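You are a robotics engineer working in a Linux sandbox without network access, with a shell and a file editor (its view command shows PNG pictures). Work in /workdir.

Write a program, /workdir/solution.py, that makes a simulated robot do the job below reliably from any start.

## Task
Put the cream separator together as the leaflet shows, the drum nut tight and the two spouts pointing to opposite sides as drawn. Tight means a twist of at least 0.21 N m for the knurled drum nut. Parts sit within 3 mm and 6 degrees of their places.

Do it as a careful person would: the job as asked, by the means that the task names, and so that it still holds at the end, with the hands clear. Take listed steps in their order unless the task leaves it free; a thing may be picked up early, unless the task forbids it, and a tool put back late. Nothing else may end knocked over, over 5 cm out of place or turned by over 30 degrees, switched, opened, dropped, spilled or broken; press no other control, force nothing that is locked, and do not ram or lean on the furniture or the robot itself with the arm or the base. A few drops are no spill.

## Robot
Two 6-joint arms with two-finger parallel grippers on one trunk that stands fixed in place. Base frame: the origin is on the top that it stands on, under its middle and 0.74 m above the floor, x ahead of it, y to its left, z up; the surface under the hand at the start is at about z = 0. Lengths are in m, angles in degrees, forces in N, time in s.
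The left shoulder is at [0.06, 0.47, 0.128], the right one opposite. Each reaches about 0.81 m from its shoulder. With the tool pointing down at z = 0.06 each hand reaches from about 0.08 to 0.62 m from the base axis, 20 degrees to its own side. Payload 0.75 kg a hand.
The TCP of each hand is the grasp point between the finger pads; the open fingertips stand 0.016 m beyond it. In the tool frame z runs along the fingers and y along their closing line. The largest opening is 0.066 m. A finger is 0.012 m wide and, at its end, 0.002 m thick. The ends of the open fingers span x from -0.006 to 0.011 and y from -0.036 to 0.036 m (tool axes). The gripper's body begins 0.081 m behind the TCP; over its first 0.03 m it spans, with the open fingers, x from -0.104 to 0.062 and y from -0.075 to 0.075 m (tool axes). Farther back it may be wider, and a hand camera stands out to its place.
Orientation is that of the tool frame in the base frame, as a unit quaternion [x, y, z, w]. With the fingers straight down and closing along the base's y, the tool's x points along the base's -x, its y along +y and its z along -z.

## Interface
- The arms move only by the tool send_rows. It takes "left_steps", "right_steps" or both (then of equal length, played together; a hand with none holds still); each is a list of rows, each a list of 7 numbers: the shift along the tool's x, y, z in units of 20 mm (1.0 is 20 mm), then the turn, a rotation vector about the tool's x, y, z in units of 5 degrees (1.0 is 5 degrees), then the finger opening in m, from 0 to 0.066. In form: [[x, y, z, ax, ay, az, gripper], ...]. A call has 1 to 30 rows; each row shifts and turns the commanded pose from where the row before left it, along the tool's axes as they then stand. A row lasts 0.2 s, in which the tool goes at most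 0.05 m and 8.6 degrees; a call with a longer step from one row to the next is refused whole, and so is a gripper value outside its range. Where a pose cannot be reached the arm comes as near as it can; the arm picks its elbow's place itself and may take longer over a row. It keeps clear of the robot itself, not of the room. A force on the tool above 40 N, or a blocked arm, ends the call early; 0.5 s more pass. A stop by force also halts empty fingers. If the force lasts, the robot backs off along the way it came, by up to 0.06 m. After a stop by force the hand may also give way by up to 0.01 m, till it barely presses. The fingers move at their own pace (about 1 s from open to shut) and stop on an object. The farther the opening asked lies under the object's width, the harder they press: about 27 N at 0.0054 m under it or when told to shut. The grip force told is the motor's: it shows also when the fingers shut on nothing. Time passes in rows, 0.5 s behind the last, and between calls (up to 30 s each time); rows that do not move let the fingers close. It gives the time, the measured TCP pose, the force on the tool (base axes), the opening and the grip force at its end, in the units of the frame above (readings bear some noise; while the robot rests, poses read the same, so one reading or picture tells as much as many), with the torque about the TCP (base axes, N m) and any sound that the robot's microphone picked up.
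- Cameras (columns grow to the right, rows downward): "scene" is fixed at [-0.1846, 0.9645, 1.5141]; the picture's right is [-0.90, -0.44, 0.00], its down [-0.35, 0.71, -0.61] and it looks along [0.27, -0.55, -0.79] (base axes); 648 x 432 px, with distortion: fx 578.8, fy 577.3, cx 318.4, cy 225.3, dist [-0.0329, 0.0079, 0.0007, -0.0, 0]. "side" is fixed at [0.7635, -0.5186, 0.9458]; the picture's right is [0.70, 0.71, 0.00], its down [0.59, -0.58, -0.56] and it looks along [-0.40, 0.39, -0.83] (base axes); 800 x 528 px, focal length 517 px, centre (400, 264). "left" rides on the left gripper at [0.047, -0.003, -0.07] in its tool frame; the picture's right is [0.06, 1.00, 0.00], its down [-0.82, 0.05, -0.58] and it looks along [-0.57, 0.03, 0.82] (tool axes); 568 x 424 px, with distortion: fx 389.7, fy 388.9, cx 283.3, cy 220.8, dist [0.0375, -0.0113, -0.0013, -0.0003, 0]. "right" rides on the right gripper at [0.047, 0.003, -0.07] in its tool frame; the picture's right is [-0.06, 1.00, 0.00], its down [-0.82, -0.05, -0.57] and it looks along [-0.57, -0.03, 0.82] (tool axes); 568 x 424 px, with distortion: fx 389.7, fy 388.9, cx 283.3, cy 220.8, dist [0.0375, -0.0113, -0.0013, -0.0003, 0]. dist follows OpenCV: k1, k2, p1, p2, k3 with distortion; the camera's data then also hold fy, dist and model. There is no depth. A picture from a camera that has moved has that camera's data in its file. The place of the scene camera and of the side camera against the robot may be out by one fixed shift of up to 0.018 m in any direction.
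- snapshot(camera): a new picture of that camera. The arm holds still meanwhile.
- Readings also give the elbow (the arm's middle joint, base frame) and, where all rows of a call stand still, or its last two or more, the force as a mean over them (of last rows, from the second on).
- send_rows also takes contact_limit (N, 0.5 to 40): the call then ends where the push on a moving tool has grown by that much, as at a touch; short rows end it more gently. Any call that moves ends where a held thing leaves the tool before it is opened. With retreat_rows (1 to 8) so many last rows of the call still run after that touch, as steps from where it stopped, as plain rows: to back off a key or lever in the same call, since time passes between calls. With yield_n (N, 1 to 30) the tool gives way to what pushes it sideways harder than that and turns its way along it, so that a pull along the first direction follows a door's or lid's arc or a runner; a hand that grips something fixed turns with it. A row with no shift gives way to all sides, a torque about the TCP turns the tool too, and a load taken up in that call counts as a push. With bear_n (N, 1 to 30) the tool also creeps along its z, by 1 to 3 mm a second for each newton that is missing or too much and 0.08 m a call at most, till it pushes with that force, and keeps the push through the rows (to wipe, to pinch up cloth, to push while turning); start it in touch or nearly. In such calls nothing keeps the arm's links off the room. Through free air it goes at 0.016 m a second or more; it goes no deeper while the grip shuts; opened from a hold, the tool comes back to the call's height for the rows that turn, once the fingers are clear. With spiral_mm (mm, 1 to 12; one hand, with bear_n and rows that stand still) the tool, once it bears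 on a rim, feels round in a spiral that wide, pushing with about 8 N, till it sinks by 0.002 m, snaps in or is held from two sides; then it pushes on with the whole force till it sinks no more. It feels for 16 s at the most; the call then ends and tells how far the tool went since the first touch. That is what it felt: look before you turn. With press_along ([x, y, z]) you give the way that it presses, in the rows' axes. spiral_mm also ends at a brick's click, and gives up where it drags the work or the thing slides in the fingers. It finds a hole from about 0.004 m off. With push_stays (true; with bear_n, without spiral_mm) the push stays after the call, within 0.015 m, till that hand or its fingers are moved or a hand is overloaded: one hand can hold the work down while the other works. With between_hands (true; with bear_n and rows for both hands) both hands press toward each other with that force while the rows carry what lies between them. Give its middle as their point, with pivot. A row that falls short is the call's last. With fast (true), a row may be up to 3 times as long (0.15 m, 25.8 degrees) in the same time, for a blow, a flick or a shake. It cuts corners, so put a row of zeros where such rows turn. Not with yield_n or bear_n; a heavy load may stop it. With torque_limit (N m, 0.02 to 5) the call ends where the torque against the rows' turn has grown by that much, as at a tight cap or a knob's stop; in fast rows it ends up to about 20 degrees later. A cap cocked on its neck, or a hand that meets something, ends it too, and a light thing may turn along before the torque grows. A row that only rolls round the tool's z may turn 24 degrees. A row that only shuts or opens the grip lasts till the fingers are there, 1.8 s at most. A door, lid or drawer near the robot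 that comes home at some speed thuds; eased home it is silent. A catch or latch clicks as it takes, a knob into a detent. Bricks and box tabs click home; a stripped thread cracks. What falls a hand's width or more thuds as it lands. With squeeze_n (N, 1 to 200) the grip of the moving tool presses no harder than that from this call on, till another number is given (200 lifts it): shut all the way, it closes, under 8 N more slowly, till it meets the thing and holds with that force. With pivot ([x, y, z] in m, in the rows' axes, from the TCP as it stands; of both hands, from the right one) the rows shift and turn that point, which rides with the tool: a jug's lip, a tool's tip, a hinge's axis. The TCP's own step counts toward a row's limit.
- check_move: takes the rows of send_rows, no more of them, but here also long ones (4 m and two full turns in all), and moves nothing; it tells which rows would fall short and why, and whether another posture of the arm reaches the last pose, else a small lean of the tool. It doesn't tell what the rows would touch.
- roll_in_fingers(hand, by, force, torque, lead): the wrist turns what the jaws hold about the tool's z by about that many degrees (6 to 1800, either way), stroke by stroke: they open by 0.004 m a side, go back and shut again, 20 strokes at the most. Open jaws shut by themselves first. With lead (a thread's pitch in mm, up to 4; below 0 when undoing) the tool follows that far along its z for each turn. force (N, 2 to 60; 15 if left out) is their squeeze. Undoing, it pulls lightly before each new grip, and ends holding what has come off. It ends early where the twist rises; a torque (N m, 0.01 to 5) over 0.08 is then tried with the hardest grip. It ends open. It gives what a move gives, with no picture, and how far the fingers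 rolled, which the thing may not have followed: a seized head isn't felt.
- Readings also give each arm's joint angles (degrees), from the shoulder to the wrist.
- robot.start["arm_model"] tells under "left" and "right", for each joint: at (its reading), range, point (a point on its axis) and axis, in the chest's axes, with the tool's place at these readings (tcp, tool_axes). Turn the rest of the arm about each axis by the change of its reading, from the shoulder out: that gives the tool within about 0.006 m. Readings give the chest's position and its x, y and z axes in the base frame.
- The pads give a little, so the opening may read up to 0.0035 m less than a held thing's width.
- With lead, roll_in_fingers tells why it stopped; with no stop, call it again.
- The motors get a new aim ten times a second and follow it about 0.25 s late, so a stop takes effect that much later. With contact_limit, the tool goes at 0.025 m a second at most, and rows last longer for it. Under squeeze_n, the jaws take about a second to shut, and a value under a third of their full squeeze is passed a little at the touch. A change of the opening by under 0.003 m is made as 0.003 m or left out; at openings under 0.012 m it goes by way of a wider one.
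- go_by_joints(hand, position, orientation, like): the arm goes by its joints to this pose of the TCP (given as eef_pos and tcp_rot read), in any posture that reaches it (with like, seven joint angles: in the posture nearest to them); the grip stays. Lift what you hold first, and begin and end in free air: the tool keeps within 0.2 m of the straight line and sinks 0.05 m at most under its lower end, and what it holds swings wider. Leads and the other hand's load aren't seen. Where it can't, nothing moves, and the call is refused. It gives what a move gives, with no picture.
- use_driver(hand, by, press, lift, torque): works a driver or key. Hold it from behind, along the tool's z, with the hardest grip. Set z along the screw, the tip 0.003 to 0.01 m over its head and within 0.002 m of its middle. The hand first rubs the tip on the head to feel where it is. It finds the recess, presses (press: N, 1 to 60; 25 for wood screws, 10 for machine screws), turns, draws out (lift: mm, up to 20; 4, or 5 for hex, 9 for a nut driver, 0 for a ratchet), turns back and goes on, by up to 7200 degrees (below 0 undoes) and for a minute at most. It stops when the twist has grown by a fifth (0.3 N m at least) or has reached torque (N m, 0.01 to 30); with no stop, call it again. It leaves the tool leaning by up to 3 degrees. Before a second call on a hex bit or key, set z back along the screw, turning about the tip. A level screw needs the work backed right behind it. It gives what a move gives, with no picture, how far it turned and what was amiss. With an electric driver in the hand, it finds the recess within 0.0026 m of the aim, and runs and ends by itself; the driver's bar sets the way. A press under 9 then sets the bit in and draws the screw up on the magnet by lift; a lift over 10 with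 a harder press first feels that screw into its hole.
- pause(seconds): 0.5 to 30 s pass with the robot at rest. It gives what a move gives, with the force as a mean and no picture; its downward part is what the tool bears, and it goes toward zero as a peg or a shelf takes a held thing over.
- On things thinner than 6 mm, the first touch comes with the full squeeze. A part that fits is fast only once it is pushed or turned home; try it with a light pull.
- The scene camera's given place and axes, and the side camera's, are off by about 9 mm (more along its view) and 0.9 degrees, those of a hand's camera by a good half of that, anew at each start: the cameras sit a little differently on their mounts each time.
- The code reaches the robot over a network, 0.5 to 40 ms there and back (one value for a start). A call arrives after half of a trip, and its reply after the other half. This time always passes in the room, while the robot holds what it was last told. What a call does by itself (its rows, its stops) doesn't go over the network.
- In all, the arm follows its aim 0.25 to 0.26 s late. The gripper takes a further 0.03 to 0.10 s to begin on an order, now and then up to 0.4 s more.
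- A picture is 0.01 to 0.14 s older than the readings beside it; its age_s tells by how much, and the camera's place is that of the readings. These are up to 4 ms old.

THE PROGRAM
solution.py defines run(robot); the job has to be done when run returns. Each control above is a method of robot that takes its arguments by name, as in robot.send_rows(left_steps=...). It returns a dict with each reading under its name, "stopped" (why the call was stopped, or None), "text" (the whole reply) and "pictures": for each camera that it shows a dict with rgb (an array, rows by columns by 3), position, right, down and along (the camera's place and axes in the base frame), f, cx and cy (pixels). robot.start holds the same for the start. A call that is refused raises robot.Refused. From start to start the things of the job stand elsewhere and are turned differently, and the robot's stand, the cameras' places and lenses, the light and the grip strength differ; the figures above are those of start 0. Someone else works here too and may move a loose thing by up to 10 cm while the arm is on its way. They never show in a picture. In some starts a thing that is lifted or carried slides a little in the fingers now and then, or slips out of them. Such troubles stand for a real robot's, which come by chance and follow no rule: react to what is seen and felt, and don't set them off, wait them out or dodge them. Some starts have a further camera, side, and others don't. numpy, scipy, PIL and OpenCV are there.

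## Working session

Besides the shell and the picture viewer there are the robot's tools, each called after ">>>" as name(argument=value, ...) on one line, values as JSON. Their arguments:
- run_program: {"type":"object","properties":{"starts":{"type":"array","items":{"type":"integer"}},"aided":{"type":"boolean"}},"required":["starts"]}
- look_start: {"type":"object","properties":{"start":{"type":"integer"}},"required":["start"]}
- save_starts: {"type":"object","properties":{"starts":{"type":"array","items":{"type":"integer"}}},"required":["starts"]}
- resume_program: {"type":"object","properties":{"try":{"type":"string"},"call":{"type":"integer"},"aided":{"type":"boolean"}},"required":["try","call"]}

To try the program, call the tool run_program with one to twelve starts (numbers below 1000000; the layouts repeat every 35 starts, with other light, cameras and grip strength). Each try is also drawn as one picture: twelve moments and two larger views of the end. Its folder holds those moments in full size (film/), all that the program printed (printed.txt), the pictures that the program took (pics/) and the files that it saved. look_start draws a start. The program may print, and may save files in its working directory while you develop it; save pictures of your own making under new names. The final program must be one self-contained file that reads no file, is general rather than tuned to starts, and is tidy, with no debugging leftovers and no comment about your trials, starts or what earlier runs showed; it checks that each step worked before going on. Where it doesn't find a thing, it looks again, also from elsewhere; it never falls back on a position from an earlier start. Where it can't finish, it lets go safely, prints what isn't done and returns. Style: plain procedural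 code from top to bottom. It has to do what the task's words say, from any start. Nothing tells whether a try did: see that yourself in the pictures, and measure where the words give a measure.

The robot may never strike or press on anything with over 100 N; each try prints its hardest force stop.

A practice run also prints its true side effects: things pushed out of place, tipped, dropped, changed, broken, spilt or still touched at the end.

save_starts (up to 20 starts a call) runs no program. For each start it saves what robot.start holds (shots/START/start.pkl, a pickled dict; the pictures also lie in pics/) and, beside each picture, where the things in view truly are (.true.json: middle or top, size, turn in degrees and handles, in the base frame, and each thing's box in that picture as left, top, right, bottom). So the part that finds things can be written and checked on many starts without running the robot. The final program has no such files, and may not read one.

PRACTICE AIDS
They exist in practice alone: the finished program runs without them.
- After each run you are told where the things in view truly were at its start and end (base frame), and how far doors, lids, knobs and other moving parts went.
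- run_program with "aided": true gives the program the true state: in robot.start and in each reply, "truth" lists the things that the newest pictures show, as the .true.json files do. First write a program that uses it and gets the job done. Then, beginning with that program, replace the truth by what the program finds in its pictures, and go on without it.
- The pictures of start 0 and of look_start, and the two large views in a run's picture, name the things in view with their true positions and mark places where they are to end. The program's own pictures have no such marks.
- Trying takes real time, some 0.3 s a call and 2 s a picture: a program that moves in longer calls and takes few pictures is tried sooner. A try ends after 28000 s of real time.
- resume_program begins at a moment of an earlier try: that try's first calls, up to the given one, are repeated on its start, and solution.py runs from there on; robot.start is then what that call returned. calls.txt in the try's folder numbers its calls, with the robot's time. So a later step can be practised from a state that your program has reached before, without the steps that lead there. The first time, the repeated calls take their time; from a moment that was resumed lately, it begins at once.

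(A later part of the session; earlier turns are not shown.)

```bash
cd /workdir; cat src/10_head.py src/20_shapes.py
```

```text
"""Puts the cream separator together.

All parts are found and measured by fitting their outlines in the pictures of the hand cameras.
The same fits calibrate the arms. Lengths are in mm and angles in radians unless a name or a
comment says otherwise; a pose is a 4 x 4 matrix.
"""
from types import SimpleNamespace as Record

import cv2
import numpy as np
from scipy.sparse.csgraph import dijkstra
from scipy.spatial import cKDTree
from scipy.spatial.transform import Rotation

DEG = np.pi / 180
X, Y, Z = np.eye(3)
HANDS = ("left", "right")


class Mishap(Exception):
    """Something did not go as meant; the step in hand is begun again."""


# ---------------------------------------------------------------------------------------------
# Poses and kinematics

SHOULDER = {"left": np.array([60.0, 470.0, 128.0]), "right": np.array([60.0, -470.0, 128.0])}
JOINT_SIGNS = {"left": np.array([-1, 1, 1, -1, 1, -1]), "right": np.ones(6)}
UPPER_ARM = np.array([60.0, 0.0, 300.0])
FOREARM = 300.0
WRIST_TO_TOOL = 199.7
JOINT_RANGE = np.array([[-170, -100, 16, -165, 12, -170], [170, 67, 172, 165, 123, 170]]) * DEG


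def frame(position=(0, 0, 0), rotation=np.eye(3)):
    pose = np.eye(4)
    pose[:3, :3], pose[:3, 3] = rotation, position
    return pose


def turn(vector):
    """The rotation matrix of a rotation vector."""
    return cv2.Rodrigues(np.array(vector, float))[0]


def turn_between(start, end):
    """The rotation vector, in outer axes, that takes one pose's axes to another's."""
    return Rotation.from_matrix(end[:3, :3] @ start[:3, :3].T).as_rotvec()


def moved(pose, shift=(0, 0, 0), spin=(0, 0, 0)):
    """The pose shifted, and turned about its own origin, both in outer axes."""
    return frame(pose[:3, 3] + shift, turn(spin) @ pose[:3, :3])


def raised(pose, height):
    return moved(pose, height * Z)


def turned_about(pose, centre, spin):
    return frame(centre, turn(spin)) @ frame(-centre) @ pose


def carry(pose, points):
    return points @ pose[:3, :3].T + pose[:3, 3]


def local(pose, points):
    return (points - pose[:3, 3]) @ pose[:3, :3]


def invert(pose):
    return np.linalg.inv(pose)


def length(vectors):
    return np.linalg.norm(vectors, axis=-1)


def unit(vectors):
    return vectors / np.maximum(length(vectors), 1e-12)[..., None]


def wrap(angle):
    return (angle + np.pi) % (2 * np.pi) - np.pi


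def yaw_of(pose):
    return np.arctan2(pose[1, 0] - pose[0, 1], pose[0, 0] + pose[1, 1])


def lean_of(pose):
    return np.arccos(np.clip(pose[2, 2], -1, 1))


def aligned(pose, other):
    """The pose moved onto the origin and z axis of another, without a turn about that axis."""
    axis = np.cross(pose[:3, 2], other[:3, 2])
    angle = np.arctan2(length(axis), pose[:3, 2] @ other[:3, 2])
    return frame(other[:3, 3], turn(unit(axis) * angle) @ pose[:3, :3])


def pointing(yaw, tilt):
    """Tool axes with a level closing line and the fingers tilted from straight down toward yaw."""
    return turn(yaw * Z) @ turn((np.pi - tilt) * Y)


def grid(*axes):
    return np.stack(np.meshgrid(*axes, indexing="ij"), -1).reshape(-1, len(axes)).astype(float)


def span(half, step):
    count = int(round(half / step))
    return np.arange(-count, count + 1) * step


def chain(hand, q):
    """The tool's pose at these joint angles, each joint's axis, and a point on each axis."""
    waist = turn(q[0] * Z)
    upper = waist @ turn(q[1] * Y)
    fore = upper @ turn(q[2] * Y)
    rolled = fore @ turn(q[3] * Z)
    tool = rolled @ turn(q[4] * Y) @ turn(q[5] * Z)
    shoulder = SHOULDER[hand]
    elbow = shoulder + upper @ UPPER_ARM
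    wrist = elbow + FOREARM * fore[:, 2]
    axes = np.array([Z, waist[:, 1], waist[:, 1], fore[:, 2], rolled[:, 1], tool[:, 2]])
    points = np.array([shoulder, shoulder, elbow, wrist, wrist, wrist])
    return frame(wrist + WRIST_TO_TOOL * tool[:, 2], tool), axes, points


def unchain(hand, pose):
    """The joint angles for a tool pose, elbow up; None where the arm is too short."""
    wrist = pose[:3, 3] - WRIST_TO_TOOL * pose[:3, 2] - SHOULDER[hand]
    upper, crook = length(UPPER_ARM), np.arctan2(UPPER_ARM[0], UPPER_ARM[2])
    cosine = (wrist @ wrist - upper ** 2 - FOREARM ** 2) / (2 * upper * FOREARM)
    if abs(cosine) > 1:
        return None
    bend = np.arccos(cosine)
    waist = np.arctan2(wrist[1], wrist[0])
    rise = (np.arctan2(length(wrist[:2]), wrist[2])
            - np.arctan2(FOREARM * np.sin(bend), upper + FOREARM * cosine))
    rest = (turn(waist * Z) @ turn((rise + bend) * Y)).T @ pose[:3, :3]
    return np.array([waist, rise - crook, bend + crook, np.arctan2(rest[1, 2], rest[0, 2]),
                     np.arccos(np.clip(rest[2, 2], -1, 1)), np.arctan2(rest[2, 1], -rest[2, 0])])


def true_joints(arm):
    return arm.read + arm.offsets


def tool_pose(arm, q=None):
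    """Where the tool truly is, by the arm's calibration."""
    return arm.stand @ chain(arm.hand, true_joints(arm) if q is None else q)[0]


def joints_for(arm, pose):
    """The true joint angles that put the tool at this pose; None if they are out of range."""
    q = unchain(arm.hand, invert(arm.stand) @ pose)
    return q if q is not None and joint_room(arm, q) > 0 else None


def joint_room(arm, q):
    """How far the nearest joint is from the end of its range."""
    read = q - arm.offsets
    return min((read - JOINT_RANGE[0]).min(), (JOINT_RANGE[1] - read).min(), q[2] - 24 * DEG, read[2] - 22 * DEG)


def read_pose(reading, hand):
    return frame(1000 * np.array(reading[hand + "_eef_pos"]),
                 Rotation.from_quat(reading[hand + "_tcp_rot"]).as_matrix())


def read_joints(reading, hand):
    """The joint readings, made finer with the help of the pose reading."""
    q = np.array(reading[hand + "_joint angles"])[[0, 1, 3, 4, 5, 6]] * DEG * JOINT_SIGNS[hand]
    pose, axes, points = chain(hand, q)
    told = read_pose(reading, hand)
    rows = np.vstack([np.cross(axes, pose[:3, 3] - points).T, axes.T * 900, np.eye(6) * 1200])
    gaps = np.r_[told[:3, 3] - pose[:3, 3], turn_between(pose, told) * 900, np.zeros(6)]
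    return q + np.linalg.lstsq(rows * np.r_[[10] * 3, [1] * 9][:, None],
                               gaps * np.r_[[10] * 3, [1] * 9], rcond=None)[0]


# ---------------------------------------------------------------------------------------------
# Shapes: a profile (radius, height) that is turned about the z axis, or straight edges

def shape(colour, profile=(), faint=(), edges=(), box=None, rest=0.0):
    """faint: profile corners that make no edge in a picture; box: the low and high corner of
    what stands out from the profile; rest: the height at which it is laid out."""
    profile = np.array(profile, float).reshape(-1, 2)
    radius, height = profile.max(0, initial=0)
    return Record(colour=colour, profile=profile, faint=faint, rest=rest, radius=radius, height=height,
                  edges=np.array(edges, float).reshape(-1, 2, 3), distances=None,
                  box=None if box is None else np.array(box, float))


def polyline(*corners):
    return list(zip(corners, corners[1:]))


def mirrored(edges):
    return edges + [[(x, -y, z) for x, y, z in edge] for edge in edges]


def arc(radius, height, start, end, centre=(0, 0)):
    return polyline(*[(centre[0] + radius * np.cos(angle), centre[1] + radius * np.sin(angle), height)
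                      for angle in np.linspace(start, end, 7) * DEG])


def finger_corners(opening):
    """The outline of the finger on the tool's +y side, as its hand's camera sees it."""
    corners = np.array([[15.0, 15.1, -15], [8.8, 1.55, 16.1], [8.8, 0.05, 16.1], [-1.0, -0.1, 15.9],
                        [-17.85, 4.6, -30]])
    return corners + Y * opening / 2


SHAPES = {
    "base": shape("red", [(72.1, 0), (72.1, 6), (70.1, 8), (62, 8), (53, 65), (46.6, 65), (46.6, 70),
                          (44.8, 72), (42, 72), (42.1, 65), (14, 65), (14, 67), (0, 67)], faint=(7, 10)),
    "bottom": shape("white", [(10, 0), (10, 15), (32, 15), (32, 21), (26, 21), (25, 24), (7, 24), (7, 87),
                              (5.8, 87), (5.8, 97), (5, 97), (5, 100), (0, 100)], faint=(0, 1, 8, 9, 10)),
    "seal": shape("black", [(30, 0), (30, 4), (26.3, 4), (26.3, 0), (30, 0)], faint=(4,), rest=16),
    "distributor": shape("white", [(25, 0), (25, 1.8), (13.4, 15.4), (10, 15.3), (10, 53), (9.4, 54),
                                   (7.3, 54), (7.3, 0)], faint=(5,)),
    "disc": shape("white", [(25.5, 0), (25.5, 1.7), (13.85, 15), (10.5, 15), (10.5, 13), (24, 0.1)],
                  faint=(4, 5), rest=20.7),
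    "top disc": shape("yellow", [(25.5, 0), (25.5, 1.7), (13.8, 14.5), (13.8, 23.1), (10.45, 23.1),
                                 (10.45, 14), (24, 0.1)], faint=(5, 6), rest=20.7),
    "hood": shape("white", [(31.05, 0), (31.05, 37), (18, 52), (18, 62), (7.4, 62), (7.4, 58)], faint=(5,)),
    "nut": shape("yellow", [(16, 0), (16, 14), (6.25, 14), (6.25, 0)]),
    "skim spout": shape("blue", [(51, 0), (51, 60), (46.7, 60), (46.5, 65), (44.9, 67), (43.3, 67),
                                 (43.5, 55.5), (47, 55), (47, 38.5), (36, 38.4), (36, 35.5)],
                        box=[(50, -9, 26), (117, 9, 49)]),
    "cream spout": shape("yellow", [(51, 0), (51, 46), (46.7, 46), (46.5, 51), (44.9, 53), (43.3, 53),
                                    (43.5, 41.5), (47, 41), (47, 24.3), (36, 22.5), (36, 19)], faint=(10,),
                         box=[(50, -9, 10), (117, 9, 35)]),
    "chamber": shape("white", [(51, 0), (51, 38), (48.5, 38), (47, 36.5), (47, 12), (24.5, 12), (24.5, 19),
                               (22.5, 19), (21.5, 18), (21.5, 12), (0, 12)]),
    "float": shape("orange", [(20, 0), (20, 9.8), (8, 9.8), (8, 22.8), (7, 24), (0, 24)]),
    "bowl": shape("white", [(46.5, 0), (46.5, 8), (85.9, 35.3), (85.9, 72.1), (82.3, 72.1), (82.3, 35.4),
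                            (48, 10.1), (11, 10.1), (11, 28), (7.4, 28), (6, 26.5), (6, 10)], faint=(0, 1, 11)),
    "tap": shape("black", [(5.5, 0), (5.5, 59.6), (11, 59.6), (11, 82), (9, 84), (0, 84)], faint=(1,)),
    "holder": shape("white", [(26, 0), (26.1, 5.3), (10.9, 7), (11.1, 27.6), (6.1, 27.6), (6, 5)], faint=(5,)),
    "peg": shape("blue", [(14, 0), (14, 22), (10, 36), (0, 36)]),
    "seal stand": shape("white", [(50, 0), (50, 6), (40, 16), (0, 16)]),
    "arm foot": shape("black", [(110, 0), (110, 20), (60, 20), (60, 150), (0, 150)]),
    "pole": shape("black", [(52, 0), (52, 90), (25, 90), (25, 600), (0, 600)]),
    "leaflet": shape("white", box=[(0, -212, 0), (170, 212, 305)]),
}

# Edges that tell how a thing is turned about its axis
LEAFLET_LEAN = turn(27 * DEG * Y)
MARKS = {
    "base": mirrored(arc(3.8, 11, 0, 360, (47.1, 47.1)) + arc(3.8, 11, 0, 360, (-47.1, 47.1))),
    "bottom": (polyline(*[(10.8 * x, 10.8 * y, 0) for x, y in ((1, 1), (-1, 1), (-1, -1), (1, -1), (1, 1))])
               + mirrored([[(x, 10.8, z), (x, 10.8, z + 5)] for x in (-10.8, 10.8) for z in (0, 2, 4, 6, 8, 10)])),
    "skim spout": mirrored([[(53, y, 48), (115, y, 38)] for y in (6.3, 8.9)]),
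    "cream spout": mirrored([[(53, y, 34), (115, y, 22)] for y in (6.3, 8.9)]),
    "seal": mirrored([[(-33, y, 0), (33, y, 0)] for y in (14.5, 21.7)]
                     + polyline((-36, 0, -10), (-36, 40, -10), (36, 40, -10), (36, 0, -10))),
    "leaflet": mirrored(polyline((0, 0, 2), (0, 210, 2), LEAFLET_LEAN @ (0, 210, 290))),
}
```

```bash
cd /workdir; cat src/30_vision.py src/35_room.py
```

```text
# ---------------------------------------------------------------------------------------------
# Fitting shapes in pictures

def make_view(picture):
    rgb = picture["rgb"]
    told = frame(1000 * np.array(picture["position"]), Rotation.from_matrix(
        np.array([picture["right"], picture["down"], picture["along"]]).T).as_matrix())
    return Record(rgb=rgb, told=told, pose=told, light=None, directions=None, colours=None, adjusted=False,
                  focal=np.array([picture["f"], picture.get("fy", picture["f"])]),
                  centre=np.array([picture["cx"], picture["cy"]]),
                  lens=np.array(picture.get("dist", np.zeros(5))),
                  size=np.array(rgb.shape[1::-1]), covered=np.zeros(rgb.shape[:2], np.uint8))


def project(view, points):
    seen = local(view.pose, points)
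    depth = np.maximum(seen[..., 2], 1.0)
    x, y = np.clip(seen[..., 0] / depth, -9, 9), np.clip(seen[..., 1] / depth, -9, 9)
    k1, k2, p1, p2, k3 = view.lens
    r2 = np.minimum(x * x + y * y, 1.5)
    gain = 1 + r2 * (k1 + r2 * (k2 + r2 * k3))
    return view.centre + view.focal * np.stack([x * gain + 2 * p1 * x * y + p2 * (r2 + 2 * x * x),
                                                y * gain + 2 * p2 * x * y + p1 * (r2 + 2 * y * y)], -1)


def pixel_motion(view, points):
    """For each point, the 2 x 3 matrix that tells how its pixel moves when it does."""
    seen = local(view.pose, points)
    slope = seen[:, :2] / seen[:, 2:]
    axes = view.pose[:3, :3].T
    return (axes[:2] - slope[:, :, None] * axes[2]) * (view.focal / seen[:, 2:])[:, :, None]


def pixels_on_level(view, pixels, height):
    """Where the rays of these pixels meet a level plane."""
    rays = np.c_[(pixels - view.centre) / view.focal, np.ones(len(pixels))] @ view.pose[:3, :3].T
    eye = view.pose[:3, 3]
    return eye + rays * ((height - eye[2]) / np.minimum(rays[:, 2], -1e-3))[:, None]


def in_sight(view, pixels, border=4):
    inside = ((pixels > border) & (pixels < view.size - 1 - border)).all(-1)
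    column, row = pixels[inside].astype(int).T
    inside[inside] = view.covered[row, column] == 0
    return inside


def hidden_by(profile, points, eye):
    """Which points a turned profile hides from the eye; all in the profile's own frame."""
    rays = unit(eye - points)
    rays[np.abs(rays[:, 2]) < 1e-4, 2] = 1e-4
    (r, z), (dr, dz) = profile[:-1].T, np.diff(profile, axis=0).T
    t0, t1 = (z - points[:, 2:]) / rays[:, 2:], dz / rays[:, 2:]
    x0, y0 = points[:, :1] + t0 * rays[:, :1], points[:, 1:2] + t0 * rays[:, 1:2]
    x1, y1 = t1 * rays[:, :1], t1 * rays[:, 1:2]
    a, b, c = x1 * x1 + y1 * y1 - dr * dr + 1e-30, x0 * x1 + y0 * y1 - r * dr, x0 * x0 + y0 * y0 - r * r
    square = b * b - a * c
    root = np.sqrt(np.maximum(square, 0))
    hit = np.zeros(square.shape, bool)
    for s in ((root - b) / a, (-root - b) / a):
        hit |= (square > 0) & (s >= 0) & (s <= 1) & (t0 + s * t1 > 0.5)
    return hit.any(1)


def outline(form, eye, spacing):
    """Points on the edges that a shape shows to the eye, and their tangents, in its own frame."""
    points, tangents = [], []
    reach, bearing = max(length(eye[:2]), 1e-6), np.arctan2(eye[1], eye[0])
    for index, (r, z) in enumerate(form.profile):
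        if r > 0 and index not in form.faint:
            count = int(np.clip(2 * np.pi * r / spacing, 10, 120))
            angles = bearing + (np.arange(count) + 0.5) * 2 * np.pi / count
            cos, sin = np.cos(angles), np.sin(angles)
            points.append(np.stack([r * cos, r * sin, np.full(count, z)], 1))
            tangents.append(np.stack([-sin, cos, np.zeros(count)], 1))
    lines = list(form.edges)
    for index, ((r0, z0), (r1, z1)) in enumerate(zip(form.profile, form.profile[1:])):
        if z1 - z0 > 2.5 and not {index, index + 1} <= set(form.faint):
            cosine = (r0 + (r1 - r0) * (eye[2] - z0) / (z1 - z0)) / reach
            for angle in bearing + np.array([-1, 1]) * np.arccos(cosine) if abs(cosine) < 1 else ():
                side = np.array([np.cos(angle), np.sin(angle), 0])
                lines.append((r0 * side + z0 * Z, r1 * side + z1 * Z))
    for start, end in lines:
        along, ray = end - start, unit(eye - start)
        count = int(np.clip(length(along - ray * (along @ ray)) / spacing, 1, 60))
        points.append(start + along * ((np.arange(count) + 0.5) / count)[:, None])
        tangents.append(np.tile(unit(along), (count, 1)))
    points, tangents = np.vstack(points), np.vstack(tangents)
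    shown = ~hidden_by(form.profile, points, eye) if len(form.profile) else slice(None)
    return points[shown], tangents[shown]


def unhidden(points, eye, others):
    """Which points no other thing hides from the eye."""
    shown = np.ones(len(points), bool)
    rays = eye - points
    for other in others:
        form = other.shape
        offset = carry(other.pose, Z * form.height / 2) - points
        along = np.clip((offset * rays).sum(1) / (rays * rays).sum(1), 0, 1)
        near = shown & (length(offset - along[:, None] * rays) < np.hypot(form.radius, form.height / 2))
        if near.any() and len(form.profile):
            shown[near] = ~hidden_by(form.profile, local(other.pose, points[near]), local(other.pose, eye))
    return shown


def visible_edges(view, form, pose, others=(), pixel_step=3.0):
    """Edge points of a shape that the picture should show, their normals in the picture, and the
    share of its outline that they make up."""
    eye = view.pose[:3, 3]
    spacing = pixel_step * length(carry(pose, Z * form.height / 2) - eye) / view.focal[0]
    points, tangents = outline(form, local(pose, eye), spacing)
    total = max(len(points), 1)
    points, tangents = carry(pose, points), tangents @ pose[:3, :3].T
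    keep = in_sight(view, project(view, points)) & (local(view.pose, points)[:, 2] > 10)
    keep[keep] = unhidden(points[keep], eye, others)
    points, tangents = points[keep], tangents[keep]
    along = unit(project(view, points + 0.1 * tangents) - project(view, points))
    return points, along[:, ::-1] * [1, -1], len(points) / total


def direction_maps(view):
    """For each of twelve directions, how clearly each pixel lies on an edge across it."""
    if view.directions is None:
        image = cv2.GaussianBlur(view.rgb.astype(np.float32), (0, 0), 0.6)
        gain = 0.5 / np.sqrt(cv2.blur(image, (5, 5)) + 4)
        gx, gy = cv2.Sobel(image, -1, 1, 0) * gain, cv2.Sobel(image, -1, 0, 1) * gain
        xx, xy, yy = (cv2.transform(product, np.ones((1, 3))) for product in (gx * gx, gx * gy, gy * gy))
        power = xx + yy
        strength = power / (power + 0.5 * cv2.GaussianBlur(power, (0, 0), 2.5) + 2) * (view.covered == 0)
        angle = (np.arctan2(2 * xy, xx - yy) * (128 / np.pi)).round().astype(int).astype(np.uint8)
        maps = []
        for index in range(12):
            table = (255 * np.cos(np.pi * (np.arange(256) / 256 - index / 12)) ** 8).astype(np.float32)
            maps.append(cv2.GaussianBlur(strength * cv2.LUT(angle, table), (0, 0), 1.1).astype(np.uint8))
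        view.directions = np.stack(maps)
        view.directions[:, [0, -1]] = view.directions[:, :, [0, -1]] = 0
    return view.directions


def colour_maps(view):
    """Which pixels have each of the parts' colours, against the grey of the table."""
    if view.colours is None:
        rgb = cv2.GaussianBlur(view.rgb, (0, 0), 0.8) + np.float32(6)
        sample = rgb[::6, ::6][view.covered[::6, ::6] == 0]
        tint = sample.max(1) / sample.min(1)
        grey = np.median(sample[tint < max(1.35, np.quantile(tint, 0.2))], axis=0)
        r, g, b = cv2.split(rgb / grey)
        view.colours = {"red": (r > 1.45 * g) & (g < 1.3 * b), "orange": (r > 1.3 * g) & (g > 1.2 * b),
                        "yellow": (g > 1.25 * b) & (r > 0.9 * g) & (r < 1.55 * g), "blue": b > 1.3 * r}
        plain = ~np.any(list(view.colours.values()), axis=0)
        view.colours.update(black=plain & (g < 0.7), white=plain & (g > 0.5))
    return view.colours


def colour_share(view, form, fit):
    """The share of a fit's edges that have the shape's colour on one side at least."""
    sides = [np.clip(fit.pixels + k * fit.normals + 0.5, 0, view.size - 1).astype(int) for k in (-2, 2)]
    mask = colour_maps(view)[form.colour]
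    return np.mean(np.any([mask[side[:, 1], side[:, 0]] for side in sides], axis=0))


def edge_scores(view, points, normals, shifts):
    """For each shift of the points, how well they lie on edges of the picture (0 to 1)."""
    maps = direction_maps(view)
    layers = np.round(np.arctan2(normals[:, 1], normals[:, 0]) * 12 / np.pi).astype(np.int32) % 12
    start, motion = project(view, points) + 0.5, pixel_motion(view, points)
    column, row = (np.clip((shifts @ motion[:, k].T + start[:, k]).astype(np.int32), 0, view.size[k] - 1)
                   for k in (0, 1))
    return maps.ravel()[(layers * view.size[1] + row) * view.size[0] + column].mean(1) / 255


def ranked_poses(view, form, poses, shifts, others=()):
    """These poses, each with the best of these shifts, in the order of how well they lie on edges."""
    ranked = []
    for pose in poses:
        points, normals, _ = visible_edges(view, form, pose, others, 6.0)
        every = len(points) // 100 + 1
        scores = edge_scores(view, points[::every], normals[::every], shifts) if len(points) >= 10 else None
        ranked.append((0.0, pose) if scores is None else (scores.max(), moved(pose, shifts[scores.argmax()])))
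    return [pose for _, pose in sorted(ranked, key=lambda entry: -entry[0])]


def sight_shifts(view, pose, across, along):
    """A grid of shifts across and along the line of sight, about a pixel and a half apart."""
    ray = pose[:3, 3] - view.pose[:3, 3]
    step = max(1.5 * length(ray) / view.focal[0], across / 14)
    side = unit(np.cross(ray, view.pose[:3, 1]))
    axes = np.array([side, np.cross(unit(ray), side), unit(ray)])
    return grid(span(across, step), span(across, step), span(along, 4 * step)) @ axes


def find_edges(view, pixels, normals, width):
    """For each pixel, the offset along its normal to the most likely edge, and that edge's strength."""
    if view.light is None:
        view.light = cv2.GaussianBlur((view.rgb / np.float32(255)) ** 2.2, (0, 0), 0.6)
    offsets = span(np.ceil(2.5 * width) + 1, 0.5)
    line = pixels[:, None] + offsets[:, None] * normals[:, None]
    beside = (normals[:, ::-1] * [1, -1])[:, None]
    colours = sum(cv2.remap(view.light, (line + k * beside).astype(np.float32), None, cv2.INTER_LINEAR,
                            borderMode=cv2.BORDER_REPLICATE) for k in (-1, 0, 1)) / 3
    change = length(colours[:, 2:] - colours[:, :-2])
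    before, middle, after = change[:, :-2], change[:, 1:-1], change[:, 2:]
    offsets, strength = offsets[2:-2], 30 * middle / (colours[:, 2:-2].mean(2) + 0.002) ** 0.77
    merit = ((middle >= after) & (middle > before)) * np.sqrt(strength) * np.exp(-0.5 * (offsets / width) ** 2)
    pick = np.arange(len(pixels)), merit.argmax(1)
    a, b, c = before[pick], middle[pick], after[pick]
    fine = np.clip(0.25 * (a - c) / np.minimum(a - 2 * b + c, -1e-6), -0.5, 0.5)
    return offsets[pick[1]] + fine, strength[pick] * (merit[pick] > 0)


def spread(shift, spin):
    """The covariance of a pose that is unsure by so much along and about each axis."""
    return np.diag(np.r_[np.ones(3) * shift, np.ones(3) * spin] ** 2)


def fit_pose(view, form, pose, others=(), slack=spread(3.0, 2 * DEG), widths=(2.0, 1.5, 1.0, 1.0),
             expected=None):
    """Draws a shape's pose onto the picture's edges, held near the expected pose by its slack.
    Gives None if too little of it is in sight."""
    start = pose if expected is None else expected
    stiffness = np.linalg.inv(slack)
    for index, width in enumerate(widths):
        if index % 2 == 0:
            points, normals, share = visible_edges(view, form, pose, others)
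            if len(points) < 20:
                return None
            own = local(pose, points)
        points = carry(pose, own)
        offsets, strength = find_edges(view, project(view, points), normals, width)
        weights = 2 * np.clip((strength - 2) / 8, 0, 1) / (1 + (offsets / (0.7 * width)) ** 2) ** 2
        shift = np.einsum("ni,nij->nj", normals, pixel_motion(view, points))
        rows = np.c_[shift, np.cross(points - pose[:3, 3], shift)]
        information, pull = rows.T @ (rows * weights[:, None]), rows.T @ (weights * offsets)
        back = np.r_[start[:3, 3] - pose[:3, 3], turn_between(pose, start)]
        step = np.linalg.solve(information + stiffness, pull + stiffness @ back)
        pose = moved(pose, step[:3], step[3:])
    rest = np.linalg.solve(information + stiffness / 30, pull - information @ step)
    return Record(pose=pose, unbiased=moved(pose, rest[:3], rest[3:]), information=information,
                  share=share, pixels=project(view, carry(pose, own)), normals=normals,
                  quality=np.mean((np.abs(offsets - rows @ step) < 0.8) & (strength > 3)))


# ---------------------------------------------------------------------------------------------
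# Keeping clear of things

TIPS = np.array([3.9, 0.0, 16.0])      # the middle between the fingertips, in the tool's frame
FAR = 40.0                             # wider gaps all count the same
HAND_BOXES = np.array([[(-22, -76, -108), (24, 76, -81)], [(24, -12, -92), (64, 12, -66)],
                       [(-106, -32, -145), (-22, 32, -83)], [(-40, -35, -230), (35, 35, -108)]], float)


def box_points(box, step=16):
    points = grid(*[np.linspace(low, high, int((high - low) / step) + 2) for low, high in box.T])
    return points[((points == box[0]) | (points == box[1])).any(1)]


def hand_points(opening, tips=True):
    """Points all over the hand, in the tool's frame."""
    points = [box_points(box) for box in HAND_BOXES]
    for back in (0, 6) * tips + (12, 18, 25, 33, 42, 52, 62, 74, 86):
        flare = min(back, 60)
        across = np.linspace(-1 - 0.37 * flare, 8.8 + 0.2 * flare + 10 * (back > 50), 3 + back // 25)
        faces = opening / 2 + np.array([0.1 * flare, 1.5 + 0.433 * flare])
        points.append(grid(across, np.r_[faces, -faces], [TIPS[2] - back]))
    return np.vstack(points)


def shape_points(form):
    """Points all over a shape, in its own frame."""
    points = [] if form.box is None else [box_points(form.box, 12)]
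    for start, end in zip(form.profile, form.profile[1:]):
        for r, z in np.linspace(start, end, int(length(end - start) / 15) + 1, endpoint=False):
            angles = np.linspace(0, 2 * np.pi, int(r / 2.2) + 5)
            points.append(np.c_[r * np.cos(angles), r * np.sin(angles), np.full(len(angles), z)])
    return np.vstack(points)


def load_points(arm):
    """Points all over the hand and what it holds."""
    points = hand_points(arm.width if arm.held else max(arm.opening, arm.width))
    return np.vstack([points, carry(arm.hold, shape_points(arm.held.shape))]) if arm.held else points


def gaps_to(thing, points):
    """How far each point is from a thing."""
    form, own = thing.shape, local(thing.pose, points)
    gaps = np.full(points.shape[:-1], FAR)
    if len(form.profile):
        if form.distances is None:
            corners = np.vstack([form.profile, [form.profile[-1, 0], form.profile[0, 1]]]) + [0, FAR]
            free = np.ones((int(2 * (form.height + 2 * FAR)), int(2 * (form.radius + FAR))), np.uint8)
            cv2.fillPoly(free, [np.round(2 * corners).astype(np.int32)], 0)
            form.distances = cv2.distanceTransform(free, cv2.DIST_L2, 5) / 2
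        rows, columns = form.distances.shape
        gaps = form.distances[np.clip(2 * (own[..., 2] + FAR) + 0.5, 0, rows - 1).astype(int),
                              np.minimum(2 * np.hypot(own[..., 0], own[..., 1]) + 0.5, columns - 1).astype(int)]
    if form.box is not None:
        gaps = np.minimum(gaps, length(own - np.clip(own, *form.box)))
    return gaps


def present(w, *but):
    return [thing for thing in w.things if thing.state != "gone" and not any(thing is other for other in but)]


def other_arm(w, arm):
    return w.arms[HANDS[1 - HANDS.index(arm.hand)]]


def arm_points(arm, q, cloud):
    """Points all over the forearm, and those of a cloud that rides with the tool."""
    tool, axes, joints = chain(arm.hand, q)
    sides = 35 * np.array([axes[2], np.cross(axes[2], axes[3])])
    forearm = np.linspace(joints[2], joints[3], 11)[:, None] + np.vstack([sides, -sides])
    return carry(arm.stand, np.vstack([carry(tool, cloud), forearm.reshape(-1, 3)]))


def room(w, arm, path, cloud, *but):
    """For each of these joint angles, the narrowest gap between the arm and what is around it."""
    points = np.array([arm_points(arm, q, cloud) for q in path])
    low, high = points.min((0, 1)), points.max((0, 1))
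    gaps = np.minimum(points[..., 2].min(1) - w.floor, FAR)
    for thing in present(w, arm.held, *but) + w.fixtures:
        form = thing.shape
        middle = carry(thing.pose, Z * form.height / 2)
        if form.box is not None or (length(middle - np.clip(middle, low, high))
                                    < np.hypot(form.radius, form.height / 2) + FAR):
            gaps = np.minimum(gaps, gaps_to(thing, points).min(1) - 5 * (thing.name == "tap"))
    other = other_arm(w, arm)
    if other.held:
        tree = cKDTree(arm_points(other, true_joints(other), load_points(other)))
        gaps = np.minimum(gaps, tree.query(points, distance_upper_bound=2 * FAR)[0].min(1) - 20)
    return gaps
```

```bash
cd /workdir; cat src/40_motion.py src/50_model.py
```

```text
# ---------------------------------------------------------------------------------------------
# Moving the soft arms

WIDE = 66.0
SAG = np.array([0, -0.22, -0.11, -1.0, -0.7, 0]) * DEG        # per N m of weight on the joint
FRICTION = np.array([0.17, 0.49, 0.82, 0.16, 0.33, 0.23]) * DEG
FRICTION_PER_LOAD = np.array([0, 0.1, -0.09, 0, 0, 0]) * DEG
LEAST_MOVE = np.array([0.05, 0.06, 0.06, 0.1, 0.08, 0.1]) * DEG   # a joint sticks on anything less
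ROW_SHIFT, ROW_TURN = 48.0, 8.3 * DEG
MARGIN = 20.0                                                 # the gap that is kept on the way


def make_arm(hand):
    return Record(hand=hand, read=None, width=WIDE, opening=WIDE, command=None, lost=True,
                  goal=None, side=np.zeros(6), trail=np.zeros((2, 6)), twist=0.0,
                  errors=np.zeros(17), offsets=np.zeros(6), stand=np.eye(4),
                  told_mount=None, seen_mount=None, mount=None, mount_quality=-1.0, blank=None,
                  held=None, hold=None, unsure=None)


def take_reading(w, reading):
    for hand, arm in w.arms.items():
        arm.read = read_joints(reading, hand)
        arm.width = 1000 * reading[hand + "_gripper_width"]
        arm.twist = read_pose(reading, hand)[:3, 2] @ reading[hand + "_moment"]
    return reading


def trailing(arm, q):
    """How far each joint's aim has to be ahead of the joint to move it backward and forward."""
    pose, axes, points = chain(arm.hand, q)
    shoulder, elbow, wrist = points[1:4]
    centres = np.array([(shoulder + elbow) / 2, (elbow + wrist) / 2, wrist + 80 * pose[:3, 2]])
    masses = np.array([0.8, 0.7, 0.8]) * (np.arange(3) >= np.array([[3], [0], [1], [2], [2], [3]]))
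    levers = np.einsum("jm,jmk->jk", masses, centres - points[:, None]) / 1000
    load = (np.cross(levers, -9.81 * Z) * axes).sum(1)
    friction = FRICTION + FRICTION_PER_LOAD * np.abs(load)
    return SAG * load + np.array([-friction, friction]) + arm.trail


def renew_aim(w, arm):
    """In free air, sets the arm's aim outright, since rows drift and after a stop it is known only roughly."""
    try:
        take_reading(w, w.robot.go_by_joints(
            hand=arm.hand, position=(arm.command[:3, 3] / 1000).tolist(),
            orientation=Rotation.from_matrix(arm.command[:3, :3]).as_quat().tolist(),
            like=np.insert(arm.read * JOINT_SIGNS[arm.hand] / DEG, 2, 0).tolist()))
        arm.lost, arm.goal = False, None
    except w.robot.Refused:
        pass


def send_poses(w, arm, poses, **options):
    """Sends the arm's aim through these poses."""
    rows, aims = [], [arm.command]
    for pose in poses:
        shift, spin = pose[:3, 3] - aims[-1][:3, 3], turn_between(aims[-1], pose)
        count = int(max(length(shift) / ROW_SHIFT, length(spin) / ROW_TURN)) + 1
        for _ in range(count):
            axes = aims[-1][:3, :3]
            rows.append(np.r_[shift @ axes / 20 / count, spin @ axes / (5 * DEG) / count,
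                              arm.opening / 1000].round(9).tolist())
            aims.append(moved(aims[-1], shift / count, spin / count))
    for first in range(0, len(rows), 30):
        before = chain(arm.hand, arm.read)[0]
        reading = take_reading(w, w.robot.send_rows(**{arm.hand + "_steps": rows[first:first + 30]}, **options))
        now = chain(arm.hand, arm.read)[0]
        if "bear_n" in options:
            aims[-1] = moved(aims[first], now[:3, 3] - before[:3, 3], turn_between(before, now))
            arm.lost, arm.goal = True, None
        elif reading["stopped"]:
            arm.command, arm.lost, arm.goal = now, True, None
            raise Mishap(reading["stopped"].split(";")[0])
    arm.command = aims[-1]


def drive(w, arm, path, free=True):
    """Takes the arm through these true joint angles, aiming ahead by what each joint trails.
    In free air it learns from where the arm ends."""
    if arm.goal is None:
        arm.goal, arm.side = arm.read, np.zeros(6)
    goals, aims = [arm.goal], []
    for q in path:
        goal = q - arm.offsets
        going = np.abs(goal - arm.goal) > LEAST_MOVE
        arm.goal, arm.side = np.where(going, goal, arm.goal), np.where(going, np.sign(goal - arm.goal), arm.side)
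        back, forth = trailing(arm, goal)
        aims.append(goal + (forth + back) / 2 + arm.side * (forth - back) / 2)
        goals.append(arm.goal)
    send_poses(w, arm, [chain(arm.hand, aim)[0] for aim in aims + aims[-1:]])
    if free and not arm.lost:
        ways = np.ptp(goals, axis=0)
        miss = np.clip(goal - arm.read, -DEG, DEG) * (ways > 0)
        arm.trail += np.where([arm.side < 0, arm.side > 0], 0.5, 0.25 if ways.max() > 10 * DEG else 0.0) * miss


def set_fingers(w, arm, opening, squeeze=200):
    arm.opening = opening
    send_poses(w, arm, [arm.command], squeeze_n=squeeze)


def eased(count):
    """Shares of a way for so many rows, with a soft start and end."""
    speeds = np.minimum(np.minimum(np.arange(count) + 0.7, np.arange(count)[::-1] + 0.35), 2)
    return np.cumsum(speeds) / speeds.sum()


def joint_path(arm, start, end):
    """Joint angles from start to end, moving all joints evenly."""
    poses = [tool_pose(arm, q) for q in np.linspace(start, end, 4)]
    far = sum(max(length(b[:3, 3] - a[:3, 3]) / 36, length(turn_between(a, b)) / (7.4 * DEG))
              for a, b in zip(poses, poses[1:]))
    return [start + (end - start) * share for share in eased(int(far + 2.5))]


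def straight_path(arm, start, end, pace):
    """Joint angles along the straight line between two tool poses, at so many mm a row."""
    shift, spin = end[:3, 3] - start[:3, 3], turn_between(start, end)
    far = max(length(shift) / pace, length(spin) / (5 * DEG))
    path = [joints_for(arm, moved(start, shift * share, spin * share)) for share in eased(int(far + 2.2))]
    if any(q is None for q in path):
        raise Mishap("a place is out of reach")
    return path


def glide(w, arm, pose, pace=12.0, free=True):
    """Moves the tool straight to a pose."""
    drive(w, arm, straight_path(arm, tool_pose(arm), pose, pace), free)


def rise(w, arm, pose, height, free=False):
    """Takes the tool straight up to so high above this pose, or as far as the arm reaches."""
    for height in np.arange(height, 3, -3):
        if joints_for(arm, raised(pose, height)) is not None:
            return glide(w, arm, raised(pose, height), 7, free)


def run_up(arm, pose, point, height):
    """A pose above this one from which all joints come to it in motion, so that none sticks.
    The given point of the tool comes straight down."""
    centre = carry(pose, point)
    outward = unit((centre - SHOULDER[arm.hand]) * [1, 1, 0])
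    return raised(turned_about(pose, centre, 1.2 * DEG * outward), height)


def settle(w, arm, pose, point, across, up, tries=5):
    """Comes down to a pose again and again, until a point of the tool is near enough to its place."""
    for attempt in range(tries):
        miss = carry(pose, point) - carry(tool_pose(arm), point)
        if length(miss[:2]) < across * (1 + 0.12 * attempt) and abs(miss[2]) < up:
            return
        start = run_up(arm, pose, point, 9)
        drive(w, arm, straight_path(arm, tool_pose(arm), start, 12) + straight_path(arm, start, pose, 3.5))


def lifted(arm, q, height, reach):
    """Joint angles with the tool at least this high and the wrist at most this far out."""
    pose = chain(arm.hand, q)[0]
    pose[2, 3] = max(pose[2, 3], height)
    wrist = pose[:3, 3] - WRIST_TO_TOOL * pose[:3, 2] - SHOULDER[arm.hand]
    reach = min(reach, np.sqrt(max(588 ** 2 - wrist[2] ** 2, 100)))
    pose[:2, 3] -= unit(wrist[:2]) * max(length(wrist[:2]) - reach, 0)
    q = unchain(arm.hand, pose)
    return np.clip(q, *(JOINT_RANGE + arm.offsets + np.array([[3], [-3]]) * DEG))


def waypoints(arm, q):
    """Joint angles to pass on a way from or to these: higher, nearer to the shoulder, or aside."""
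    pose = tool_pose(arm, q)
    shifts = np.vstack([grid((-80, 0, 80), (-80, 0, 80), (5, 50)), grid((-35, 0, 35), (-35, 0, 35), [20]),
                        np.outer((-50, -110, -170), pose[:3, 2])])
    aside = [joints_for(arm, moved(pose, shift)) for shift in shifts]
    return ([lifted(arm, q, *limits) for limits in grid((110, 160, 210, 260, 320, 380), (600, 400, 280))]
            + [q for q in aside if q is not None and joint_room(arm, q) > 3 * DEG])


def clear_way(w, arm, start, goal):
    """The shortest path that keeps the margin to everything, or most of it. Near its ends the
    gap may be as narrow as it is there."""
    cloud = load_points(arm)
    stops = np.array([start, goal, *np.unique(np.round(waypoints(arm, start) + waypoints(arm, goal), 3), axis=0)])
    places, ends = np.array([tool_pose(arm, q)[:3, 3] for q in stops]), room(w, arm, stops[:2], cloud)

    def margins(path):
        ways = length(np.array([tool_pose(arm, q)[:3, 3] for q in path])[:, None] - places[:2])
        return room(w, arm, path, cloud) / np.clip((0.7 * ends + 0.2 * ways).min(1), 1, MARGIN)

    rows = 2.5 + np.maximum(length(places[:, None] - places) / 36, np.abs(stops[:, None] - stops).max(2) / (7 * DEG))
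    kept, checked = np.minimum.outer(*[np.r_[1, margins(stops[1:])]] * 2), set()
    for least in (1, 0.7, 0.4):
        while (onward := dijkstra(rows * (kept >= least), indices=1, return_predecessors=True)[1])[0] >= 0:
            legs = [(0, onward[0])]
            while legs[-1][1] != 1:
                legs.append((legs[-1][1], onward[legs[-1][1]]))
            for a, b in set(legs) - checked:
                kept[a, b] = kept[b, a] = margins(np.linspace(stops[a], stops[b], int(2 * rows[a, b]))[1:]).min()
                checked.add((a, b))
            if all(kept[leg] >= least for leg in legs):
                return [q for a, b in legs for q in joint_path(arm, stops[a], stops[b])]
    raise Mishap("there is no clear way")


def travel(w, arm, pose):
    """Takes the tool to a pose, clear of everything."""
    if arm.lost:
        renew_aim(w, arm)
    goal = joints_for(arm, pose)
    if goal is None:
        raise Mishap("a place is out of reach")
    drive(w, arm, clear_way(w, arm, true_joints(arm), goal))


def around_shoulder(arm, bearing, reach, height, yaw=0.0, tilt=0.0):
    return frame(SHOULDER[arm.hand] * [1, 1, 0] + turn(bearing * Z) @ [reach, 0, height],
                 pointing(bearing + yaw, tilt))


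def park(w, arm):
    travel(w, arm, around_shoulder(arm, 0, 260, 260))


def take_turn(w, arm):
    """Makes this the arm that works; the other one waits at its own side."""
    if w.working is not None and w.working is not arm:
        park(w, w.working)
    w.working = arm
    return arm


# ---------------------------------------------------------------------------------------------
# Calibrating the arms on what their cameras see

ERROR_SIZES = np.r_[[3 * DEG] * 6, [4.0] * 3, [0.4 * DEG] * 2, [0.3] * 3, [0.2 * DEG] * 3]
PLAY = np.array([0.06, 0.06, 0.08, 0.1, 0.1, 0.1]) * DEG      # what a joint differs from view to view


def find_mount(arm, picture):
    """Measures where the hand's camera sits, from the open fingers in its picture."""
    view = make_view(picture)
    if arm.told_mount is None:
        arm.told_mount = invert(chain(arm.hand, arm.read)[0]) @ view.told
    view.pose = arm.told_mount
    fingers = shape("black", edges=mirrored(polyline(*finger_corners(arm.width))))
    pose = ranked_poses(view, fingers, [frame(shift) for shift in grid(*[span(16, 8)] * 3)],
                        grid(*[span(4.2, 0.6)] * 3))[0]
    fit = fit_pose(view, fingers, pose, slack=spread(5.0, 0.4 * DEG), widths=(2, 2, 1.5, 1, 1, 1))
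    if fit.quality > arm.mount_quality:
        arm.seen_mount = arm.mount = invert(fit.pose) @ arm.told_mount
        arm.mount_quality = fit.quality
        arm.blank = Record(focal=view.focal, centre=view.centre, lens=view.lens, size=view.size,
                           covered=finger_cover(view, arm))


def finger_cover(view, arm):
    """The pixels that the hand's own fingers cover."""
    bare = Record(**{**vars(view), "pose": arm.mount})
    corners = finger_corners(arm.width)
    flare = corners[0] + [[0, 60, -40], [3, 60, -14], [3, 6.3, -14]]
    root = corners[-1] + np.array([[-9, 2.5, -24], [0, 60, -24]])
    cover = np.zeros(view.rgb.shape[:2], np.uint8)
    for side in (1, -1):
        pixels = project(bare, np.vstack([flare, corners, root]) * [1, side, 1])
        cv2.fillPoly(cover, [pixels.round().astype(np.int32)], 1)
    return cv2.dilate(cover, cv2.getStructuringElement(cv2.MORPH_ELLIPSE, (9, 9)))


def hand_view(arm, picture):
    view = make_view(picture)
    view.arm, view.q = arm, unchain(arm.hand, view.told @ invert(arm.told_mount))
    view.play, view.sightings = np.zeros(6), []
    view.pose, view.covered = camera_pose(view)[0], finger_cover(view, arm)
    return view


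def camera_pose(view):
    """Where the camera was by the calibration, and its twist for each of the arm's errors."""
    arm = view.arm
    tool, axes, points = chain(arm.hand, view.q + arm.errors[:6] + view.play)
    tool = arm.stand @ tool
    camera = tool @ arm.mount
    turns = np.vstack([axes @ arm.stand[:3, :3].T, X, Y, tool[:3, :3].T])
    pivots = np.vstack([carry(arm.stand, points), [SHOULDER[arm.hand]] * 2, [camera[:3, 3]] * 3])
    twists = np.zeros((17, 6))
    twists[np.r_[:6, 9:11, 14:17]] = np.c_[np.cross(pivots, turns), turns]
    twists[6:9, :3], twists[11:14, :3] = np.eye(3), tool[:3, :3].T
    return camera, twists


def loosened(weight, ray, across, along):
    """The weight of a measured pose with some more doubt across its ray and, as a share, along it."""
    doubts = spread(across, 0.25 * DEG)
    doubts[:3, :3] += np.outer(ray, ray) * along ** 2
    return np.linalg.solve(np.eye(6) + weight @ doubts, weight)


def make_sighting(view, thing, fit):
    """A fit as a measurement in the camera's axes, no surer than shapes are known."""
    ray = fit.pose[:3, 3] - view.pose[:3, 3]
    weight = loosened(fit.information, ray, 0.1 + 0.0004 * length(ray), 0.004)
    axes = np.kron(np.eye(2), view.pose[:3, :3])
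    return Record(thing=thing, pose=invert(view.pose) @ fit.unbiased, weight=axes.T @ weight @ axes, trust=1.0)


def add_sighting(view, thing, fit):
    view.sightings.append(make_sighting(view, thing, fit))


def calibrate(w, rounds=2):
    """Adjusts the arms' errors and the places of the things that were seen standing."""
    views = [view for view in w.views if view.sightings]
    things = list({id(s.thing): s.thing for view in views for s in view.sightings}.values())
    column = {id(thing): 34 + 2 * index for index, thing in enumerate(things)}
    size = 34 + 2 * len(things)
    prior = np.r_[ERROR_SIZES, ERROR_SIZES, [300.0] * (size - 34)] ** -2
    for _ in range(rounds):
        matrix, pull, plays = np.diag(prior), np.zeros(size), []
        pull[:34] = -prior[:34] * np.r_[w.arms["left"].errors, w.arms["right"].errors]
        for view in views:
            view.pose, twists = camera_pose(view)
            axes = np.kron(np.eye(2), view.pose[:3, :3])
            used = np.r_[17 * HANDS.index(view.arm.hand) + np.arange(17),
                         [column[id(s.thing)] + k for s in view.sightings for k in (0, 1)]]
            block, force = np.zeros((len(used),) * 2), np.zeros(len(used))
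            for index, sighting in enumerate(view.sightings):
                pose = view.pose @ sighting.pose
                gap = np.r_[sighting.thing.pose[:3, 3] - pose[:3, 3], pose[1, 2], -pose[0, 2], 0]
                rows = np.zeros((len(used), 6))
                rows[:17] = twists
                rows[:17, :3] += np.cross(twists[:, 3:], pose[:3, 3])
                rows[17 + 2 * index:19 + 2 * index, :2] = -np.eye(2)
                weight = axes @ sighting.weight @ axes.T
                if view.adjusted:
                    sighting.trust = 1 / (1 + gap @ weight @ gap / 16)
                weighted = rows @ weight * sighting.trust
                block, force = block + weighted @ rows.T, force + weighted @ gap
            play = np.linalg.solve(block[:6, :6] + np.diag(PLAY ** -2),
                                   np.c_[force[:6] - view.play / PLAY ** 2, block[:6]])
            matrix[np.ix_(used, used)] += block - block[:, :6] @ play[:, 1:]
            pull[used] += force - block[:, :6] @ play[:, 0]
            plays.append((used, play))
        spreads = np.linalg.inv(matrix)
        step = spreads @ pull
        for view, (used, play) in zip(views, plays):
            view.play, view.adjusted = view.play + play[:, 0] - play[:, 1:] @ step[used], True
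        for thing in things:
            thing.pose[:2, 3] += step[column[id(thing)]:][:2]
        for index, arm in enumerate(w.arms.values()):
            own = slice(17 * index, 17 * index + 17)
            errors = arm.errors = arm.errors + step[own]
            shoulder = frame(SHOULDER[arm.hand])
            arm.stand = moved(shoulder, errors[6:9], np.r_[errors[9:11], 0]) @ invert(shoulder)
            arm.mount = moved(arm.seen_mount, errors[11:14], errors[14:17])
    w.spreads, w.columns = spreads, column
    for view in w.views:
        view.pose = camera_pose(view)[0]
        view.arm.offsets = view.arm.errors[:6] + view.play


def doubt(w, view, thing):
    """How far a thing may be from where a view should show it, by what the calibration knows."""
    twists = camera_pose(view)[1]
    rows = np.zeros((len(w.spreads), 3))
    rows[17 * HANDS.index(view.arm.hand):][:17] = twists[:, :3] + np.cross(twists[:, 3:], thing.pose[:3, 3])
    if id(thing) in w.columns:
        rows[w.columns[id(thing)]:][:2, :2] = -np.eye(2)
    return 2 + 2.5 * np.sqrt(np.linalg.eigvalsh(rows.T @ w.spreads @ rows).max())
```

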